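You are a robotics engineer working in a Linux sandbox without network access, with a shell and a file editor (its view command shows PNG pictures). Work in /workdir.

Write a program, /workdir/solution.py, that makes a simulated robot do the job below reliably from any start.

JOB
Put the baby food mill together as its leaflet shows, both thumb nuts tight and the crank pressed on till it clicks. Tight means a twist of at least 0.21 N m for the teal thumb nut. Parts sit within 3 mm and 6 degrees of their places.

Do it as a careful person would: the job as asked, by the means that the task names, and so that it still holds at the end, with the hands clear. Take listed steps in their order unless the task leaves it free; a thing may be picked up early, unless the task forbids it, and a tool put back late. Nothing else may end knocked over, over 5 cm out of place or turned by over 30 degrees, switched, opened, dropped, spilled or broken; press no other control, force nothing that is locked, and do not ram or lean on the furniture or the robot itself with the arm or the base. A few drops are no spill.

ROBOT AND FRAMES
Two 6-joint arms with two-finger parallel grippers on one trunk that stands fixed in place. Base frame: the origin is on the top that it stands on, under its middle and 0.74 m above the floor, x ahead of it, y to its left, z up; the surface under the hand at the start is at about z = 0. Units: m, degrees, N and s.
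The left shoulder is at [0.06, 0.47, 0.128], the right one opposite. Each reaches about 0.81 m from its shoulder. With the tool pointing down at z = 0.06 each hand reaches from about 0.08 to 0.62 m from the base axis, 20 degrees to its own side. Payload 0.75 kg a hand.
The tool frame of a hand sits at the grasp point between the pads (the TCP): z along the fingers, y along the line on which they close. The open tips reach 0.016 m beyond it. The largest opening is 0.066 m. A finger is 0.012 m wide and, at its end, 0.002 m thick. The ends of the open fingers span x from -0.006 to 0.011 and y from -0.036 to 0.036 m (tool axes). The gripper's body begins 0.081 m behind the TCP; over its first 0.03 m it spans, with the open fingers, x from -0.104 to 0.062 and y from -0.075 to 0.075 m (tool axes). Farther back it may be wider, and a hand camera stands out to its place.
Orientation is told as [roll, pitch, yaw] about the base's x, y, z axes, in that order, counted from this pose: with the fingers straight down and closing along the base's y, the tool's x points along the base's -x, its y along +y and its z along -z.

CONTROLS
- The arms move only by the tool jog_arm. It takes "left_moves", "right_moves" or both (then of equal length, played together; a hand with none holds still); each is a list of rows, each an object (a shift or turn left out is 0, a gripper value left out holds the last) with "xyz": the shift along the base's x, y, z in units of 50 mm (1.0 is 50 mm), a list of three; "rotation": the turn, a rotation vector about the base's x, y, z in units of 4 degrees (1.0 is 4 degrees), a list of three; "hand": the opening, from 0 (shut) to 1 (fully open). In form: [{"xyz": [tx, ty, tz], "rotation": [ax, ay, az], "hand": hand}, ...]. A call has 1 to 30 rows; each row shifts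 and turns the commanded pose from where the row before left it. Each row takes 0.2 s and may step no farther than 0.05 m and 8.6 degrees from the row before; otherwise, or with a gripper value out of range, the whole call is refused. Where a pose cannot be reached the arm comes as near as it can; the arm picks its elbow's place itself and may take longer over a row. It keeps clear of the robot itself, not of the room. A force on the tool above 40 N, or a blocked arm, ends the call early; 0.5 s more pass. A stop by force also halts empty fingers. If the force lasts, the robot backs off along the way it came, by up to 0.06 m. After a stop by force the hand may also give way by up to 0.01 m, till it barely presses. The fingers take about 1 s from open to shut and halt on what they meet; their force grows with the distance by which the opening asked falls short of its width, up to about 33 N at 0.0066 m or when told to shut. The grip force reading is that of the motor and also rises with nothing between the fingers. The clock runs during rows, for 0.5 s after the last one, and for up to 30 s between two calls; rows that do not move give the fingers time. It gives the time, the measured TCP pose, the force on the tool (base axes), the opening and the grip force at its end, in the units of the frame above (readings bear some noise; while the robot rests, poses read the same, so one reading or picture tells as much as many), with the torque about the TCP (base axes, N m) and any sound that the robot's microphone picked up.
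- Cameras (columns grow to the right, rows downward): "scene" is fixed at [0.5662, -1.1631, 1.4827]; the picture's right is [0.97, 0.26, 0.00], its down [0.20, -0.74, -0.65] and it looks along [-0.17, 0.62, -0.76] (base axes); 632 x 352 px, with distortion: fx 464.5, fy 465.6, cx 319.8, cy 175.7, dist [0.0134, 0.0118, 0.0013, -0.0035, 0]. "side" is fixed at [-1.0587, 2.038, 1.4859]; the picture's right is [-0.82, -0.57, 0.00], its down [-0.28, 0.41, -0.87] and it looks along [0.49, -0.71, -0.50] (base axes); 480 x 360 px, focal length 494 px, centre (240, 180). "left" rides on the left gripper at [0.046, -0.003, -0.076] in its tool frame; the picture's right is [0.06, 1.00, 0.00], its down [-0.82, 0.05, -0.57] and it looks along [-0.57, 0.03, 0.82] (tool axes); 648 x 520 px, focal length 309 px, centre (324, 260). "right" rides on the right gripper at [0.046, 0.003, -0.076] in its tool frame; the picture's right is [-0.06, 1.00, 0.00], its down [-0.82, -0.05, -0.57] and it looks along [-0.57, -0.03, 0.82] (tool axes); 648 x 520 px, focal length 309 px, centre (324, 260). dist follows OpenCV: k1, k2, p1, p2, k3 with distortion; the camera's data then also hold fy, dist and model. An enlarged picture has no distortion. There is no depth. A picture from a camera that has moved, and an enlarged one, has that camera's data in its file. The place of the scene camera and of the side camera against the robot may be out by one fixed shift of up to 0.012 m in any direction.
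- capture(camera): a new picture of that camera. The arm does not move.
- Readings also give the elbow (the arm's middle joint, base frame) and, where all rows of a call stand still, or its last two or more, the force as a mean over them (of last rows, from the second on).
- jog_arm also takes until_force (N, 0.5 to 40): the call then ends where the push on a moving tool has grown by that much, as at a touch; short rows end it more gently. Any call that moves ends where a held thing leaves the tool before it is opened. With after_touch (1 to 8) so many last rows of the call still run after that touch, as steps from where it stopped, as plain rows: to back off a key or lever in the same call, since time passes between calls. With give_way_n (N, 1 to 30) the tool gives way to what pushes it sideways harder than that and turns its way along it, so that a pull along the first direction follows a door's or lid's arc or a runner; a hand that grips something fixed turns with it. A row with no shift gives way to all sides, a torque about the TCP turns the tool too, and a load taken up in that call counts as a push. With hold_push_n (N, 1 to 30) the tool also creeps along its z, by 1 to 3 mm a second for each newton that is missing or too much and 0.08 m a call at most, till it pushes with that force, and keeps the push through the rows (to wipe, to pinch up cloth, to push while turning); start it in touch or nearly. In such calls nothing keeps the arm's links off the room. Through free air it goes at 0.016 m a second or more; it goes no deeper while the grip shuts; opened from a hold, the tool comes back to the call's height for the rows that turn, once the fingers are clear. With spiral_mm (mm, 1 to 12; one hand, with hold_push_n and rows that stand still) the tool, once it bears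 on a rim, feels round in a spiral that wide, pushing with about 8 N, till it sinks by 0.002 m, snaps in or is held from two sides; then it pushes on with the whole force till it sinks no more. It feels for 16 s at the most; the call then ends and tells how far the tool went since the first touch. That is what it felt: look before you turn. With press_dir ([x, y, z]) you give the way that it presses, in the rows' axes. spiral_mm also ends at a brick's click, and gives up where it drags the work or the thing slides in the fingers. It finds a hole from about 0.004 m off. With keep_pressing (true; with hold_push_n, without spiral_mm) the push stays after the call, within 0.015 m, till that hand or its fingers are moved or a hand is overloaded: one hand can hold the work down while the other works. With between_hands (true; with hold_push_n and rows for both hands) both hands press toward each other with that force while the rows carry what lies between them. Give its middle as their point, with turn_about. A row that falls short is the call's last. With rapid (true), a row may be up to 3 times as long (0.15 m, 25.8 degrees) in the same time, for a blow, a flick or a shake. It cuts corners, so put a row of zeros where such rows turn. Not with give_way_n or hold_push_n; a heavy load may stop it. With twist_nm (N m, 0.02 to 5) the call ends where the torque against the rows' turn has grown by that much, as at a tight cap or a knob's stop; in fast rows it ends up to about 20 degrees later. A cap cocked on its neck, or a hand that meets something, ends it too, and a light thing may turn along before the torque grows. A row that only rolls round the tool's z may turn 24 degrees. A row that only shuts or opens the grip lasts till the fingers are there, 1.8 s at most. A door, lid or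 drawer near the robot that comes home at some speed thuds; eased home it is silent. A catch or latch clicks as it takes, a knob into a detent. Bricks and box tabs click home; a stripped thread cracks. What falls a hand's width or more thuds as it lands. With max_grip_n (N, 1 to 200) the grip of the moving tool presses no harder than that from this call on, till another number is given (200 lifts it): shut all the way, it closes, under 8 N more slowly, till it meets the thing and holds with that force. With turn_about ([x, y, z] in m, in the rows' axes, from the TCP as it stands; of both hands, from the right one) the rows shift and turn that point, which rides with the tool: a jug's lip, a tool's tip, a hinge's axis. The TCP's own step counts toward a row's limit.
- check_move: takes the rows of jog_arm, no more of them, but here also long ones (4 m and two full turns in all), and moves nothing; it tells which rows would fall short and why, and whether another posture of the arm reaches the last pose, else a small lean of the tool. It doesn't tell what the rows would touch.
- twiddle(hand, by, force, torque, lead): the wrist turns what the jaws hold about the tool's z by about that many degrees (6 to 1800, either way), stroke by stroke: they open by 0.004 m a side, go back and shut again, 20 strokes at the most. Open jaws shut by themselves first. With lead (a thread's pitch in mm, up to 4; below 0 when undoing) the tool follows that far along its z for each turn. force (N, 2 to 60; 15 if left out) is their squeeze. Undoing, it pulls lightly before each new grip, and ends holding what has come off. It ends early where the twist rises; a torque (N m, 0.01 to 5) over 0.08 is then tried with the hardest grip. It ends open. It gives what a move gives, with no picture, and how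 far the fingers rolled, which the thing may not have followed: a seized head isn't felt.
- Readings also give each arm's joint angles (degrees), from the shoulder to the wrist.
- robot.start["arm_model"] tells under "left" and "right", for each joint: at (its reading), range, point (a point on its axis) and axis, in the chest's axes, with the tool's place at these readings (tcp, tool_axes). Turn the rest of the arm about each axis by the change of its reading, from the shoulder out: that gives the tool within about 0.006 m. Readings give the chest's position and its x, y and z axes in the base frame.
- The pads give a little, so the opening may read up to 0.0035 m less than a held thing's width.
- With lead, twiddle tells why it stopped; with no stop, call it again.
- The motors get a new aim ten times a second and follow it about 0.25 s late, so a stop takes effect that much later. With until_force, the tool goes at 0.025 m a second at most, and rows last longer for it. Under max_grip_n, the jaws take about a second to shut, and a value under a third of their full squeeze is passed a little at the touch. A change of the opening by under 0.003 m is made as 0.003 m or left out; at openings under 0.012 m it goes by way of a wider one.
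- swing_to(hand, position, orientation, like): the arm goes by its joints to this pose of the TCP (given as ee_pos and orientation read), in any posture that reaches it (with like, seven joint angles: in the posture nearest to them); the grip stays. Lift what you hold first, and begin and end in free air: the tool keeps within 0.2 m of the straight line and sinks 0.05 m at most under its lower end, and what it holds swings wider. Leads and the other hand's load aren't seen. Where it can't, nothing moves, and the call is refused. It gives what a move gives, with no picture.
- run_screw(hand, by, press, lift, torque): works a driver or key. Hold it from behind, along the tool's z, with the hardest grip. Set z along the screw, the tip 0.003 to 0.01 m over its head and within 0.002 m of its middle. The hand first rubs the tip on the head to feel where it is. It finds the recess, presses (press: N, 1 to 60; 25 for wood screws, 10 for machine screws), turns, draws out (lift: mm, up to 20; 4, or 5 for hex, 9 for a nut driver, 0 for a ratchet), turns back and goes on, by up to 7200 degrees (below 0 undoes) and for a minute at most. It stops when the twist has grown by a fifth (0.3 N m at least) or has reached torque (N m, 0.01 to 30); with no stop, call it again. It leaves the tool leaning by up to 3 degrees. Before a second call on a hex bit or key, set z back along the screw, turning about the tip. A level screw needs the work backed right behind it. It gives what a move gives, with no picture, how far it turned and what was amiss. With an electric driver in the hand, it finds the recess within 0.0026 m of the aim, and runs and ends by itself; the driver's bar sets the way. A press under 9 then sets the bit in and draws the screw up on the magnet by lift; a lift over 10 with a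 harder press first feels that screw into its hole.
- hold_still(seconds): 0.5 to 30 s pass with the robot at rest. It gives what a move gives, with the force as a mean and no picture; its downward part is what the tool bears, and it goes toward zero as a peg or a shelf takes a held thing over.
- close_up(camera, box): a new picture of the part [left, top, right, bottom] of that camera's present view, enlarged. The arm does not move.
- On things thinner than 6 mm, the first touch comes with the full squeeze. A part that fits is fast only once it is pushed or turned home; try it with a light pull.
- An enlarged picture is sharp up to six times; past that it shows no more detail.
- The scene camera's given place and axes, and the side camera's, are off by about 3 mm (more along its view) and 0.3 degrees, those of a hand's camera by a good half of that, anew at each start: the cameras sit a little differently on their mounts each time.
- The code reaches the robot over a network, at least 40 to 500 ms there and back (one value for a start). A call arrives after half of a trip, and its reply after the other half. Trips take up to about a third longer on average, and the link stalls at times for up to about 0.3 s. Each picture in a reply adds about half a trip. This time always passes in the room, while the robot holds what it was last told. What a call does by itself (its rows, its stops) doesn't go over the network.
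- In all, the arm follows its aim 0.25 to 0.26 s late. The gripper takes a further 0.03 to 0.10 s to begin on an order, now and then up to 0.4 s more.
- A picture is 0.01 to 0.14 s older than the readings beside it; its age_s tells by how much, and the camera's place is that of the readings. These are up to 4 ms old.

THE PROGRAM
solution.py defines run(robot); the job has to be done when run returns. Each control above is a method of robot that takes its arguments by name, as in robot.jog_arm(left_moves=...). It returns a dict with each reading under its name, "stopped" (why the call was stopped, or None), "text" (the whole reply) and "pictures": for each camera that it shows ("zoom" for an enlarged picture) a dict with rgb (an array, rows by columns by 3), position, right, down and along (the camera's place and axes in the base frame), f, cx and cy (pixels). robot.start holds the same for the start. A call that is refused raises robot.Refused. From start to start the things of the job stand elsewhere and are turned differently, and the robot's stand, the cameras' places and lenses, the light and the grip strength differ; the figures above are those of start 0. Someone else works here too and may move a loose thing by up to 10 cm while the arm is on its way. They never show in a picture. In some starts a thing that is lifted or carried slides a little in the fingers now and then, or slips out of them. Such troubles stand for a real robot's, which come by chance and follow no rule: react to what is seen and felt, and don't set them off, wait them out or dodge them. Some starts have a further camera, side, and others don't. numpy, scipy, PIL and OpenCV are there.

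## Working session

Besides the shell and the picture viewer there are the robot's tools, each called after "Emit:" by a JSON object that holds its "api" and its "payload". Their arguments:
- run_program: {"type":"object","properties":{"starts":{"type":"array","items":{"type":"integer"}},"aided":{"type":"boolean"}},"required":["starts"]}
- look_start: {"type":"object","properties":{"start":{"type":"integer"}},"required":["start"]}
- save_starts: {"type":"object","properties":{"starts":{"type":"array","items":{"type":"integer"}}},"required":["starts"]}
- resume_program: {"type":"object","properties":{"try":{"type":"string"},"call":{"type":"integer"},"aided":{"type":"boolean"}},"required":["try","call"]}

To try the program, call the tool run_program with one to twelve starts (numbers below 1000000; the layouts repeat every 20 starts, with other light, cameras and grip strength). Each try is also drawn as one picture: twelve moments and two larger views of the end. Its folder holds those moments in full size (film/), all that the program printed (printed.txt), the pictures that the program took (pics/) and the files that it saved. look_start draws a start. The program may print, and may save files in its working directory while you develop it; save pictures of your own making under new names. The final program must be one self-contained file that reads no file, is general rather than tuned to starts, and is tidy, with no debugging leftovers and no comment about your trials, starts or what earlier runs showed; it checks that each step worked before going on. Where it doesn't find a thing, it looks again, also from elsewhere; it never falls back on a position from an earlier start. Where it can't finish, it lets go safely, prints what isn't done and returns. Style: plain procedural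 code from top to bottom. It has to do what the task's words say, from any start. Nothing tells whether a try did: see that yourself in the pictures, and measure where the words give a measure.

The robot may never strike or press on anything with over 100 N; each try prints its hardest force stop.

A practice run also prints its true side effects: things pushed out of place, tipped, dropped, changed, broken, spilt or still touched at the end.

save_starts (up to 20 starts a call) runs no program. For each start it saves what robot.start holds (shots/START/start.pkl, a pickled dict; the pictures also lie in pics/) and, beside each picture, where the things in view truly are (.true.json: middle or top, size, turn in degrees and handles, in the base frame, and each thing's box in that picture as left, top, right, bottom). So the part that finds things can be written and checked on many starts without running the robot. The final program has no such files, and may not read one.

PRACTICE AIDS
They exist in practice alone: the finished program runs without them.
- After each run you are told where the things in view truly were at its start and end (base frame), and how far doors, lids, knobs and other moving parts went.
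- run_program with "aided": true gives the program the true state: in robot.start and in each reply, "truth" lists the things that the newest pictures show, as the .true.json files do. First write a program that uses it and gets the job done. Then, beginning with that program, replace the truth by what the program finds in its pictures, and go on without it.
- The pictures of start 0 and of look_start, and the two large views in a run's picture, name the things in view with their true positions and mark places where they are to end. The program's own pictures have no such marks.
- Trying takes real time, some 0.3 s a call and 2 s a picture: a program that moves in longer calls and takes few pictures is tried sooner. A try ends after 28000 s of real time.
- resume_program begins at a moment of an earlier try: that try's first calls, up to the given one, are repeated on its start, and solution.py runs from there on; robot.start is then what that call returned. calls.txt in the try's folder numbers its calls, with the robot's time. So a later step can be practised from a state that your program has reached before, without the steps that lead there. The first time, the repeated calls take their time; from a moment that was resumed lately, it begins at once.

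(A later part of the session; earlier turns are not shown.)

```bash
cd /workdir; ls; wc -l src/*.py; cat solution.py; cat dev/hook.py; cat dev/brief.sh dev/lg.sh
```

```text
dev
pics
runs
shots
solution.py
src
start0
  151 src/a_geom.py
   95 src/b_parts.py
  193 src/c_vision.py
  183 src/d_arm.py
  258 src/e_room.py
  144 src/f_survey.py
  101 src/g_plan.py
  135 src/h_pick.py
  154 src/i_fit.py
  136 src/j_fasten.py
  123 src/k_job.py
 1673 total
exec(open('/workdir/dev/hook.py').read())
# development wrapper: loads the sources and records views
import pickle,glob,os,time
for _f in sorted(glob.glob('/workdir/src/*.py')): exec(compile(open(_f).read(),_f,'exec'))
np.set_printoptions(precision=2,suppress=True,linewidth=170)
def deg(s): return np.r_[s[:3]*1000,np.degrees(s[3:])]
LOG=[]; _n=[0,0]
def log(*a):
    with open('log.txt','a') as f: print(f"[c{_n[1]} v{_n[0]} t{time.process_time():.0f}]",*a,file=f)
_call=call
def call(control,**k):
    r=_call(control,**k); _n[1]+=1
    if control in('capture','close_up'): state['pic']=list(r['pictures'].values())[0]
    else:
        extra=[l for l in r['text'].split('\n') if l and not l.startswith(('left_','right_','clock','chest')) and 'allow a turn' not in l]
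        if extra: log(control,*extra)
    return r
_look=look
def look(hand,*a,**k):
    v=_look(hand,*a,**k); _n[0]+=1; v['n']=_n[0]; v['rgb']=state['pic']['rgb']
    pickle.dump(dict(pic=state['pic'],extra={k:v[k] for k in('hand','q','tool','camera','n')},world=world,arms=arms,reply={k:x for k,x in state['reply'].items() if k!='pictures'}),open(f'v{_n[0]:03d}.pkl','wb'))
    return v
def _wrap(name,show):
    f=globals()[name]
    def g(*a,**k):
        try: r=f(*a,**k)
        except Trouble as e:
            if not getattr(e,'seen',0): log('!!',name,e); e.seen=1
            raise
        s=show(r,*a,**k)
        if s is not None: log(name,*s)
        return r
    globals()[name]=g
def _rel(p): return deg(step_of(inv(world['stand'])@p)).round(1)
_glide=glide
_wrap('glide',lambda r,h,*a,**k:(h[0],deg(r).round(1),'F',np.round(state['reply'][h+'_wrist_force'])))
_wrap('grip',lambda r,h,w,*a:(h[0],w,'->',state['reply'][h+'_grip_width']*1000,state['reply'][h+'_grasp_force']))
_wrap('inspect',lambda r,t:(t['kind'],r,round(t['score'],2),(middle(t['kind'],t['pose'])*1000).round(),'up',t['pose'][2,:3]))
_wrap('sharpen',lambda r,h,t:(round(state['share'],2),(middle(t['kind'],t['pose'])*1000).round(1),t['pose'][2,:3]))
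_wrap('choose',lambda r,t,*a,**k:(t['kind'],r and (r['hand'],round(r['cost'],1),'w',r['width'],r['spread'],'tilt',round(angle(r['grasp'][:3,2],-UP)),(apply(r['grasp'],(PAD*MM,0,TIP*MM))*1000).round(1).tolist())))
_fit=fit
def fit(*a,**k):
    r=_fit(*a,**k); state['share']=float(r[1]); state['move']=r[0]; return r
_see=see_load
def see_load(h,v):
    g=arms[h]['held']['grip']; pads=frame((PAD*MM,0,(TIP-4)*MM)); r=_see(h,v)
    log('load',round(state['share'],2),'slid',deg(step_of(inv(pads)@arms[h]['held']['grip']@inv(g)@pads)).round(1),'at',_rel(r)); return r
_wrap('see_load',lambda *a:None)
_wrap('register',lambda r,v,*a:None if state['share']>0.5 and np.abs(apply(state['move'],world['stand'][:3,3])-world['stand'][:3,3]).max()<0.0008 else (v['hand'][0],round(state['share'],2),deg(step_of(inv(raised(world['stand'],0.08))@state['move']@raised(world['stand'],0.08))).round(1)))
for _k in('travel','pick','insert','find','carry_to','watch'): _wrap(_k,lambda *a,**k:None)
_drive=drive
def drive(h,path,learn=0.3):
    q0=joints(h); tr=arms[h]['trim'].copy(); r=_drive(h,path,learn)
    with open('drive.txt','a') as f: print(int(h=='right'),learn,*q0,*path[max(-4,-len(path))],*path[-1],*joints(h),*tr,file=f)
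    return r
def mark(name):
    """a checkpoint for resume_program"""
    log('MARK',name); pickle.dump(dict(world=world,arms=arms,n=_n[1],name=name),open(f'mark_{name}.pkl','wb'))
def restore(robot,run,name):
    d=pickle.load(open(glob.glob(f'/workdir/runs/{run}*')[0]+f'/mark_{name}.pkl','rb')); world.update(d['world']); arms.update(d['arms']); state.update(robot=robot,reply=robot.start,watching=True,heard=''); _n[1]=d['n']
_wrap('nut_height',lambda r,*a:(round(r*1000,1),round(state['share'],2)))
_wrap('roll',lambda r,h,d,*a,**k:None if d<0 or d==6 else (round(d,1),r,np.degrees(joints(h)[5]).round(1),state['reply'][h+'_wrist_torque'][2],_rel(tool(h))[:3],state['reply'][h+'_grip_width']))
def restore_view(robot,run,n,calls):
    d=pickle.load(open(glob.glob(f'/workdir/runs/{run}*')[0]+f'/v{n:03d}.pkl','rb')); world.update(d['world']); arms.update(d['arms']); state.update(robot=robot,reply=robot.start,watching=True,heard=''); _n[1]=calls
_wrap('sight_at_mill',lambda r,v,k,g:(k,len(v),round(r[0],2),'share',round(state['share'],2),_rel(r[1]),sits(r[1],g)))
_put=put_on
def put_on(kind,x):
    mark(kind+('2' if x<0 else '')); return _put(kind,x)
_wrap('tighten',lambda r,h,*a:(r,twist(h)))
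_print=print
def print(*a,**k):
    if 'file' not in k: log('PRINT',*a)
    _print(*a,**k)
def resume(robot,run,name):
    restore(robot,run,name); state['watching']=False
    names=[k+('2' if x<0 else '') for k,x in STEPS]
    globals()['set_up']=lambda r:None; globals()['prepare']=lambda:None; del STEPS[:names.index(name)]
#!/bin/bash
# brief.sh run : the key lines of every start of a run
for d in /workdir/runs/$1*; do echo "== $(basename $d)"; grep -E "MARK|!!|PRINT|sight_at|choose|stopped in|heard|tighten" $d/log.txt | grep -v "torque grew" | sed 's/np.float64//; s/  */ /g; s/\[ /[/g; s/ \]/]/g; s/-0\. /0 /g; s/\. / /g; s/\.\]/]/g; s/ t[0-9]*\]/]/' | awk '/MARK/{m=$4; next} /sight_at/&&/True$/&&$6>0.6{printf "%s:%s ",$4,$6; next} /choose/&&!/None/{split($0,a,"[()]"); if(a[3]+0<8) next} /tighten True/{printf "tight "; next} {print}' | cut -c1-${W:-150}; echo; done
#!/bin/bash
# lg.sh run [from-pattern] [to-pattern]
cat /workdir/runs/$1*/log.txt | sed -n "/${2:-.}/,/${3:-ZZZZ}/p" | sed 's/np.float64//; s/  */ /g; s/\[ /[/g; s/ \]/]/g; s/-0\. /0 /g; s/\. / /g; s/\.\]/]/g; s/ t[0-9]*\]/]/; s/0000000000*[0-9]//' | cut -c1-${W:-170}
```

```bash
cd /workdir; cat src/a_geom.py src/b_parts.py src/c_vision.py
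```

```text
from functools import lru_cache
from itertools import product

import cv2
import numpy as np
from scipy.optimize import least_squares
from scipy.spatial import ConvexHull
from scipy.spatial.transform import Rotation

MM = 0.001
UP = np.array([0.0, 0.0, 1.0])


# ---------------------------------------------------------------- rigid motions

def frame(position=(0, 0, 0), axes=None):
    T = np.eye(4)
    T[:3, 3] = position
    if axes is not None:
        T[:3, :3] = axes
    return T


def turn(axis, degrees):
    vector = np.eye(3)['xyz'.index(axis)] if isinstance(axis, str) else unit(axis)
    return frame(axes=cv2.Rodrigues(vector * np.radians(degrees))[0])


def unit(vector):
    vector = np.asarray(vector, float)
    return vector / np.maximum(np.linalg.norm(vector, axis=-1, keepdims=True), 1e-12)


def inv(T):
    return frame(-T[:3, :3].T @ T[:3, 3], T[:3, :3].T)


def apply(T, points):
    return np.asarray(points, float) @ T[:3, :3].T + T[:3, 3]


def motion(step):
    """The transform of a small step: a shift and a rotation vector."""
    return frame(step[:3], cv2.Rodrigues(np.array(step[3:], float))[0])


def step_of(T):
    return np.r_[T[:3, 3], Rotation.from_matrix(T[:3, :3]).as_rotvec()]


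def gap(A, B):
    """Shift and rotation vector, in base axes, that lead from pose A to pose B."""
    return np.r_[B[:3, 3] - A[:3, 3], Rotation.from_matrix(B[:3, :3] @ A[:3, :3].T).as_rotvec()]


def nudged(T, step):
    return frame(T[:3, 3] + step[:3], motion(step)[:3, :3] @ T[:3, :3])


def raised(T, height):
    return frame((0, 0, height)) @ T


def angle(a, b):
    return np.degrees(np.arccos(np.clip(unit(a) @ unit(b), -1, 1)))


# ---------------------------------------------------------------- meshes, drawn in millimetres

COLOURS = ['other', 'teal', 'green', 'orange', 'yellow', 'red', 'cream', 'steel', 'tray', 'finger']


def lathe(colour, profile, x=0.0, sides=32):
    """A solid of revolution; its (radius, height) profile climbs the outer wall."""
    around = np.arange(sides) * 2 * np.pi / sides
    ring = np.c_[np.cos(around), np.sin(around)] * (1 + np.pi ** 2 / (3 * sides ** 2))
    points = np.vstack([np.c_[ring * r + (x, 0), np.full(sides, z)] for r, z in profile])
    faces = []
    for i in range(len(profile)):
        j = (i + 1) % len(profile)
        for k in range(sides):
            m = (k + 1) % sides
            if profile[i][0] > 0:
                faces.append((i * sides + k, i * sides + m, j * sides + m))
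            if profile[j][0] > 0:
                faces.append((i * sides + k, j * sides + m, j * sides + k))
    return points, np.array(faces), colour


def hull(colour, points):
    """The convex solid round the points."""
    points = np.array(points, float)
    shell = ConvexHull(points)
    faces = shell.simplices.copy()
    a, b, c = points[faces.T]
    inward = np.sum(np.cross(b - a, c - a) * shell.equations[:, :3], 1) < 0
    faces[inward] = faces[inward, ::-1]
    return points, faces, colour


def box(colour, xs, ys, zs, T=np.eye(4)):
    return hull(colour, apply(T, [(x, y, z) for x in xs for y in ys for z in zs]))


def slab(colour, half_x, half_y, corner, zs):
    """A plate with rounded corners."""
    arc = np.radians(np.linspace(0, 90, 7))
    return hull(colour, [(sx * (half_x - corner + corner * np.cos(a)), sy * (half_y - corner + corner * np.sin(a)), z)
                         for a in arc for sx in (-1, 1) for sy in (-1, 1) for z in zs])


def solid(*pieces):
    """One mesh of several pieces, with its edges and the two faces at each."""
    points, faces, colours, edges, sides = [], [], [], [], []
    for P, F, colour in pieces:
        _, first, same = np.unique(np.round(P, 4) + 0.0, axis=0, return_index=True, return_inverse=True)
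        F = first[same.ravel()][F] + len(points)
        met = {}
        for k, face in enumerate(F, len(faces)):
            for a, b in zip(face, np.roll(face, 1)):
                if (b, a) in met:
                    edges.append((a, b))
                    sides.append((k, met[b, a]))
                met[a, b] = k
        points += list(P * MM)
        faces += list(F)
        colours += [COLOURS.index(colour)] * len(F)
    points, faces, edges, sides = map(np.array, (points, faces, edges, sides))
    a, b, c = points[faces.T]
    normals = unit(np.cross(b - a, c - a))
    bend = np.sum(normals[sides[:, 0]] * normals[sides[:, 1]], 1)
    keep = bend < 0.9999
    return dict(points=points, faces=faces, colours=np.array(colours), normals=normals,
                edges=edges[keep], sides=sides[keep], crease=bend[keep] < 0.85)


def cloud_of(mesh, spacing=3 * MM):
    """Points all over the surface of a mesh."""
    points = []
    for a, b, c in mesh['points'][mesh['faces']]:
        count = int(max(np.linalg.norm(b - a), np.linalg.norm(c - a)) / spacing) + 1
        u, v = np.mgrid[:count + 1, :count + 1].reshape(2, -1, 1) / count
        points.append((a + u * (b - a) + v * (c - a))[(u + v)[:, 0] < 1.001])
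    points = np.vstack(points)
    return points[np.unique(np.round(points / spacing), axis=0, return_index=True)[1]]


def shell_of(points, margin):
    """The corners and planes of the convex hull, with the room to be left round it."""
    shell = ConvexHull(points)
    return points[shell.vertices], np.unique(np.round(shell.equations, 5), axis=0), margin


# ---------------------------------------------------------------- the mill and the hand

POST = 72
PAD = 3
TIP = 16
DOWN = frame(axes=np.diag([-1.0, 1.0, -1.0]))


def tube(colour, outer, bore, chamfer, bottom, top, x=0.0, sides=24):
    return lathe(colour, [(bore + chamfer, bottom), (outer, bottom), (outer, top), (bore + chamfer, top),
                          (bore, top - chamfer), (bore, bottom + chamfer)], x, sides)


MESHES = dict(
    stand=solid(slab('teal', 99.7, 54.8, 25, (4.5, 17.3)),
                lathe('teal', [(32.7, 17.5), (32.7, 23.8), (28.3, 23.8), (28.3, 17.5)], sides=40),
                *[lathe('teal', [(0, 17.3), (12.8, 17.3), (10, 79), (0, 79)], x, 20) for x in (-POST, POST)],
                *[lathe('steel', [(0, 79), (4.9, 79), (4.9, 139.5), (3.85, 140.5), (3.85, 152.5), (3, 154), (0, 154)], x, 16)
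                  for x in (-POST, POST)]),
    cup=solid(lathe('green', [(0, 0), (27, 0), (27, 48), (24.5, 48), (24.5, 3), (0, 3)], sides=40)),
    hopper=solid(lathe('orange', [(21.5, 0), (33.8, 0), (33.8, 9.3), (53.7, 56.1), (51.2, 57), (31.9, 12), (31.9, 6.6), (21.5, 6.6)], sides=48),
                 *[tube('orange', 10.4, 5.45, 2.2, 5, 57, x) for x in (-POST, POST)],
                 *[box('orange', (50 * s, 63 * s), (-3, 3), (34.5, 54.5)) for s in (-1, 1)]),
    sieve=solid(lathe('steel', [(0, 0), (31, 0), (31, 3), (0, 3)], sides=40),
                lathe('cream', [(0, 3), (7, 3), (7, 17), (4.5, 17), (3.4, 15.8), (3.4, 4), (0, 4)], sides=24)),
    paddle=solid(lathe('steel', [(0, 0), (2.2, 0), (3, 1), (3, 14), (4, 21), (4, 64), (3, 64.5), (3, 76), (0, 76)], sides=16),
                 lathe('yellow', [(0, 14), (9, 14), (9, 21), (0, 21)], sides=24),
                 *[box('yellow', (9, 28), (-1, 1), (-9, 9), turn('z', a) @ frame((0, 0, 10.6)) @ turn('x', 30)) for a in (0, 180)]),
    sleeve=solid(tube('green', 9, 4.4, 1.2, 0, 25)),
    bridge=solid(box('cream', (-62, -10), (-8, 8), (0, 12)), box('cream', (10, 62), (-8, 8), (0, 12)),
                 tube('cream', 13, 4.4, 2.3, 0, 12), *[tube('cream', 13, 5.5, 2.3, 0, 12, x) for x in (-POST, POST)]),
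    nut=solid(lathe('teal', [(4.2, 0), (9, 0), (9, 4), (14.5, 4), (14.5, 15.6), (4.9, 16), (4.2, 15.3)], sides=24)),
    crank=solid(lathe('red', [(0, 15), (3.3, 15), (3.3, 1.5), (4.6, 0), (12.5, 0), (12.5, 23), (0, 23)], sides=28),
                box('red', (10, 39.8), (-4.6, 4.6), (16, 22)),
                lathe('red', [(0, 22), (6, 22), (8, 28), (8, 42), (5.9, 45), (0, 45)], 36, 20)))
TRAY_RIM = [box('tray', (-130, 130), (111 * s, 115 * s), (0, 10)) for s in (-1, 1)] + [
    box('tray', (126 * s, 130 * s), (-115, 115), (0, 10)) for s in (-1, 1)]
MESHES.update({'left tray': solid(*TRAY_RIM, box('tray', (-76, -54), (40, 46), (4, 20))),
               'right tray': solid(*TRAY_RIM, box('tray', (63, 77), (-62, -48), (4, 20)))})
TRAY_FLOOR = 4 * MM

# For each kind: its colour, whether it is round, and the ways (in its own axes) that may point down as it lies about.
KINDS = dict(
    stand=('teal', False, [(0, 0, -1)]),
    cup=('green', True, [(0, 0, -1), (1, 0, 0), (0, 0, 1)]),
    hopper=('orange', False, [(0, 0, -1), (0, 1, -0.4), (0, 0, 1)]),
    sieve=('steel', True, [(0, 0, -1), (14, 0, 24)]),
    paddle=('yellow', False, [(0, 0, -1), (0, 1, 0.12), (0, 1, -1.43), (1, 0.3, 0.4), (1, 0, -5)]),
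    sleeve=('green', True, [(0, 0, -1), (1, 0, 0)]),
    bridge=('cream', False, [(0, 0, -1), (0, 1, 0)]),
    nut=('teal', True, [(0, 0, -1), (1, 0, 0)]),
    crank=('red', False, [(0, 0, -1), (0.12, 1, 0), (0.12, -1, 0), (-0.5, 0, 1), (0.6, 0, -1)]))


@lru_cache(None)
def cloud(kind):
    return cloud_of(MESHES[kind])


def resting(kind, down):
    """The pose of a part that lies over the origin with this way of its own pointing down."""
    T = frame(axes=Rotation.align_vectors([-UP], [unit(down)])[0].as_matrix())
    points = apply(T, MESHES[kind]['points'])
    return frame(-np.r_[(points.min(0) + points.max(0))[:2] / 2, points[:, 2].min()]) @ T


def middle(kind, pose):
    points = MESHES[kind]['points']
    return apply(pose, (points.min(0) + points.max(0)) / 2)


def extent(kind):
    return np.linalg.norm(np.ptp(MESHES[kind]['points'], axis=0))


@lru_cache(None)
def hand_model(width):
    """A hand that is open by this many whole millimetres, in its tool frame: its meshes and its convex shells."""
    blades, roots = [], []
    for side in (1, -1):
        tip, knee, bump, root = ([(x, side * (width / 2 + y), z) for x in xs for y in ys] for xs, ys, z in (
            ((-2, 8), (0, 1.6), TIP), ((-19.7, 17.7), (5, 23.9), -33), ((-25, 27), (6.3, 27), -46), ((-22, 20), (8, 28), -81)))
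        blades.append(hull('finger', tip + knee))
        roots.append(hull('finger', knee + bump + root))
    body = [box('other', (-25, 25), (-75, 75), (-111, -81)), box('other', (-104, -20), (-23, 23), (-150, -94)),
            box('other', (-32, 32), (-35, 35), (-230, -111)), box('other', (20, 62), (-20, 20), (-111, -78))]
    shells = [shell_of(piece[0] * MM, margin * MM) for group, margin in ((blades, 0), (roots, 2), (body, 5)) for piece in group]
    return dict(blades=solid(*blades), fingers=solid(*blades, *roots), whole=solid(*blades, *roots, *body), shells=shells)


@lru_cache(None)
def hand_cloud():
    return cloud_of(hand_model(66)['whole'], 12 * MM)


# ---------------------------------------------------------------- pictures and edge fitting

# Each colour's hue, the spread of it, its least saturation and how far its hue drifts in glare.
HUES = dict(teal=(177, 20, 0.36, 0), green=(100, 26, 0.36, 0), orange=(23, 11, 0.5, 4), yellow=(49, 12, 0.36, 3), red=(358, 11, 0.42, 0))


def ramp(value, low, high):
    return np.clip((value - low) / (high - low), 0, 1)


def view_of(picture, gains=(1, 1, 1)):
    """A picture with its camera and, for each colour of the parts, a map of how well the pixels match it."""
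    raw = cv2.GaussianBlur(np.asarray(picture['rgb'], np.float32) / 255, (0, 0), 0.8)
    rgb = np.minimum(raw * (1 + (np.float32(gains) - 1) * ramp(raw.min(2, keepdims=True), 0.97, 0.8)), 1)
    hue, saturation, value = cv2.split(cv2.cvtColor(rgb, cv2.COLOR_RGB2HSV))
    maps = np.zeros((len(COLOURS),) + hue.shape, np.float32)
    glare = ramp(raw.max(2), 0.82, 0.97)
    for colour, (centre, spread, least, drift) in HUES.items():
        off = np.abs((hue - centre - drift * glare + 180) % 360 - 180) - abs(drift) * glare
        maps[COLOURS.index(colour)] = (ramp(off, spread + 6, spread - 2) * ramp(saturation / least + 0.35 * glare, 0.8, 1.2)
                                       * ramp(value, 0.05, 0.11))
    warm = rgb[..., 0] - np.maximum(rgb[..., 2] + 0.01 - 0.045 * ramp(value, 0.6, 0.85), rgb[..., 1] - 0.035)
    maps[COLOURS.index('cream')] = (ramp(warm + ramp(value, 0.85, 0.97) * 0.04, -0.01, 0.02) * ramp(saturation, 0.42, 0.3)
                                    * ramp(value, 0.25, 0.4))
    red, green, blue = cv2.split(cv2.GaussianBlur(rgb, (0, 0), 1.2) + 0.02)
    maps[COLOURS.index('tray')] = ramp(blue / green, 0.97, 1.03) * ramp(blue / red, 1.02, 1.08) * ramp(saturation, 0.45, 0.35)
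    maps[COLOURS.index('steel')] = (ramp(red / green, 0.93, 0.97) * ramp(blue / red, 1.08, 1.03) * ramp(saturation, 0.45, 0.35)
                                    * ramp(value, 0.2, 0.3))
    u, _, vt = np.linalg.svd(np.c_[picture['right'], picture['down'], picture['along']])
    return dict(raw=raw, lab=cv2.cvtColor(rgb, cv2.COLOR_RGB2Lab), maps=maps, camera=frame(picture['position'], u @ vt),
                f=picture['f'], centre=np.array([picture['cx'] - 0.5, picture['cy'] - 0.5]), size=np.array(hue.shape[::-1]))


def pixels(view, points):
    local = apply(inv(view['camera']), points)
    return view['centre'] + view['f'] * local[..., :2] / np.maximum(local[..., 2:], 1e-3)


def rays(view, spots):
    """Directions through pixels, in the camera's axes, of depth one."""
    spots = np.atleast_2d(spots)
    return np.c_[(spots - view['centre']) / view['f'], np.ones(len(spots))]


def cast(view, bodies, spots):
    """Depth, colour, normal and body number of what each pixel should show."""
    through = rays(view, spots).astype(np.float32)
    depth, colour = np.full(len(through), 9.0), np.zeros(len(through), int)
    normal, owner = np.zeros((len(through), 3)), np.full(len(through), -1)
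    for number, (mesh, pose) in enumerate(bodies):
        T = inv(view['camera']) @ pose
        points, normals = apply(T, mesh['points']), mesh['normals'] @ T[:3, :3].T
        near = np.arange(len(through))
        if points[:, 2].min() > 0.002:
            flat = points[:, :2] / points[:, 2:]
            near = np.flatnonzero(np.all((through[:, :2] >= flat.min(0)) & (through[:, :2] <= flat.max(0)), 1))
        offset = np.sum(normals * points[mesh['faces'][:, 0]], 1)
        front = np.flatnonzero(offset < 0)
        a, b, c = points[mesh['faces'][front].T]
        inside = np.ones((len(near), len(front)), bool)
        for p, q in ((a, b), (b, c), (c, a)):
            inside &= through[near] @ np.cross(p, q).T.astype(np.float32) <= 0
        ray, face = np.nonzero(inside)
        ray, face = near[ray], front[face]
        far = offset[face] / np.minimum(np.sum(normals[face] * through[ray], 1), -1e-9)
        order = np.argsort(-far)
        order = order[far[order] < depth[ray[order]]]
        ray, face = ray[order], face[order]
        depth[ray], colour[ray], normal[ray], owner[ray] = far[order], mesh['colours'][face], normals[face], number
    return depth, colour, normal, owner


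def outline(view, bodies, others, most):
    """Points on the edges of the bodies that the view should show, with the way across them and the colours beside."""
    ends = []
    for mesh, pose in bodies:
        eye = apply(inv(pose), view['camera'][:3, 3])
        facing = np.sum(mesh['normals'] * (eye - mesh['points'][mesh['faces'][:, 0]]), 1) > 0
        one, two = facing[mesh['sides'].T]
        ends.append(apply(pose, mesh['points'][mesh['edges'][(one != two) | (one & mesh['crease'])]]))
    ends = np.vstack(ends)
    ends = ends[apply(inv(view['camera']), ends)[..., 2].min(1) > 0.01]
    flat = pixels(view, ends)
    shown = np.all((flat.max(1) > 0) & (flat.min(1) < view['size']), 1)
    ends, flat = ends[shown], flat[shown]
    along = flat[:, 1] - flat[:, 0]
    run = np.r_[0, np.cumsum(np.minimum(np.linalg.norm(along, axis=1), view['size'][0]))]
    marks = np.arange(0.5, run[-1], max(2.5, run[-1] / most))
    k = np.searchsorted(run, marks) - 1
    share = ((marks - run[k]) / (run[k + 1] - run[k]))[:, None]
    points = ends[k, 0] * (1 - share) + ends[k, 1] * share
    across = unit(along[k][:, ::-1] * (1, -1))
    spots = pixels(view, points)
    shown = np.all((spots > 4) & (spots < view['size'] - 5), 1)
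    points, across, spots = points[shown], across[shown], spots[shown]
    depth, colour, normal, owner = (x.reshape(2, len(spots), *x.shape[1:]) for x in
                                    cast(view, bodies + others, np.r_[spots - 0.7 * across, spots + 0.7 * across]))
    distance = apply(inv(view['camera']), points)[:, 2]
    pixel = distance / view['f']
    grazing = np.abs(np.sum(normal * unit(rays(view, spots)), 2))
    touching = np.abs(depth - distance) < 0.3 * MM + 1.5 * pixel / np.maximum(grazing, 0.12)
    seen = np.any(touching & (owner >= 0) & (owner < len(bodies)), 0) & np.all(touching | (depth > distance), 0)
    jump = ~touching.all(0) | (colour[0] != colour[1])
    keep = seen & (jump | (np.sum(normal[0] * normal[1], 1) < 0.85))
    return dict(points=points[keep], across=across[keep], spots=spots[keep], colours=colour[:, keep], jump=jump[keep])


def edge_candidates(view, line, reach):
    """For each outline point, the three best edges across it: their offsets in pixels and their weights."""
    steps = np.arange(-reach - 4, reach + 5, dtype=np.float32)
    grid = (line['spots'][:, None] + line['across'][:, None] * steps[:, None]).astype(np.float32)
    side = (line['across'][:, None, ::-1] * (1.2, -1.2)).astype(np.float32)

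    def sample(image):
        return sum(cv2.remap(image, grid + k * side, None, cv2.INTER_LINEAR, borderMode=cv2.BORDER_REPLICATE)
                   for k in (-1, 0, 1)) / 3

    lab = sample(view['lab'])
    slope = np.linalg.norm(lab[:, 2:] - lab[:, :-2], axis=2)[:, 2:-2]
    before, now, after = slope[:, :-2], slope[:, 1:-1], slope[:, 2:]
    first, second = line['colours']
    gate = np.where((first == second)[:, None], 0.15, np.full(now.shape, 0.3))
    known = np.zeros(len(first), bool)
    for colour in np.unique(line['colours']):
        if COLOURS[colour] in HUES or COLOURS[colour] == 'cream':
            match = sample(view['maps'][colour])
            low = np.maximum(match[:, :-8], match[:, 2:-6]), np.minimum(match[:, :-8], match[:, 2:-6])
            high = np.maximum(match[:, 8:], match[:, 6:-2]), np.minimum(match[:, 8:], match[:, 6:-2])
            score = np.where(((first == colour) & (second == colour))[:, None], 0.35 * low[0] * high[0],
                             np.where((first == colour)[:, None], low[0] * (1 - 0.9 * high[1]), high[0] * (1 - 0.9 * low[1])))
            here = (first == colour) | (second == colour)
            gate[here] = np.maximum(gate[here] * known[here, None], score[here])
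            known |= here
    weight = np.where((now >= before) & (now > after), np.maximum(gate, 0.08) * now ** 2 / (now ** 2 + 16), 0)
    fine = 0.5 * (after - before) / np.maximum(2 * now - before - after, 1e-6)
    best = np.argsort(-weight * np.exp(-0.5 * (steps[4:-4] / reach) ** 2), axis=1)[:, :3]
    return np.take_along_axis(steps[4:-4] + np.clip(fine, -0.5, 0.5), best, 1), np.take_along_axis(weight, best, 1)


def fit(views, bodies, others, origin, spread, search, most=900):
    """Move the bodies as one until their edges lie on those of the views.

    spread is the doubt about the three shifts (mm) and turns (degrees) in the frame origin, search how far off (mm) an
    edge is first sought. Gives the move, the share of the colour edges that were found, and the remaining doubt."""
    prior = np.diag(1 / np.r_[np.array(spread[:3]) * MM, np.radians(spread[3:])] ** 2)
    state, information, share = np.eye(4), prior, 0.0
    widths = [search * MM * 0.55 ** k for k in range(9) if search * 0.55 ** k > 0.9] + [0.8 * MM] * 2
    for width in widths:
        now = origin @ state
        moved = [(mesh, now @ inv(origin) @ pose) for mesh, pose in bodies]
        rows = []
        for view in views:
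            line = outline(view, moved, others, most)
            if len(line['points']) < 8:
                continue
            local = apply(inv(view['camera']), line['points'])
            scale = local[:, 2] / view['f']
            offsets, weights = edge_candidates(view, line, int(np.clip(width / np.median(scale), 3, 70)))
            pull = np.c_[line['across'], -np.sum(line['across'] * local[:, :2], 1) / local[:, 2]]
            pull = pull @ view['camera'][:3, :3].T @ now[:3, :3]
            rows.append((np.c_[pull, np.cross(apply(inv(now), line['points']), pull)], offsets * scale[:, None], weights,
                         scale, np.where(line['colours'][0] != line['colours'][1], 1, 0.3 * line['jump'])))
        if not rows:
            return np.eye(4), 0.0, np.linalg.inv(prior)
        J, offsets, weights, scale, border = (np.concatenate(x) for x in zip(*rows))
        step = np.zeros(6)
        for sigma in width * np.array([0.7, 0.6, 0.5, 0.4, 0.3, 0.25, 0.2]):
            sigma = np.maximum(sigma, 0.8 * scale)[:, None]
            miss = offsets - (J @ step)[:, None]
            like = weights * np.exp(-0.5 * (miss / sigma) ** 2)
            belief = like / (like.sum(1, keepdims=True) + 0.04) * weights / sigma ** 2 * min(1, 60 / len(J))
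            information = J.T @ (J * belief.sum(1)[:, None]) + prior
            step = np.linalg.solve(information, J.T @ np.sum(belief * offsets, 1) - prior @ step_of(state))
        state = state @ motion(step)
        found = np.any((np.abs(miss) < np.maximum(0.6 * MM, 1.5 * scale)[:, None]) & (weights > 0.1 * border[:, None]), 1)
        share = found @ border / max(border.sum(), 15)
    return origin @ state @ inv(origin), share, np.linalg.inv(information)


def silhouette(view, bodies, colour=None, shrink=1):
    """The pixels that the bodies, or their faces of one colour, cover."""
    mask = np.zeros(view['size'][::-1] // shrink, np.uint8)
    for mesh, pose in bodies:
        eye = apply(inv(pose), view['camera'][:3, 3])
        use = np.sum(mesh['normals'] * (eye - mesh['points'][mesh['faces'][:, 0]]), 1) > 0
        if colour:
            use &= mesh['colours'] == COLOURS.index(colour)
        flat = np.clip((pixels(view, apply(pose, mesh['points'])) + 0.5) / shrink - 0.5, -3000, 3000)
        for triangle in np.round(flat[mesh['faces'][use]] * 8).astype(np.int32):
            cv2.fillConvexPoly(mask, triangle, 1, shift=3)
    return mask
```

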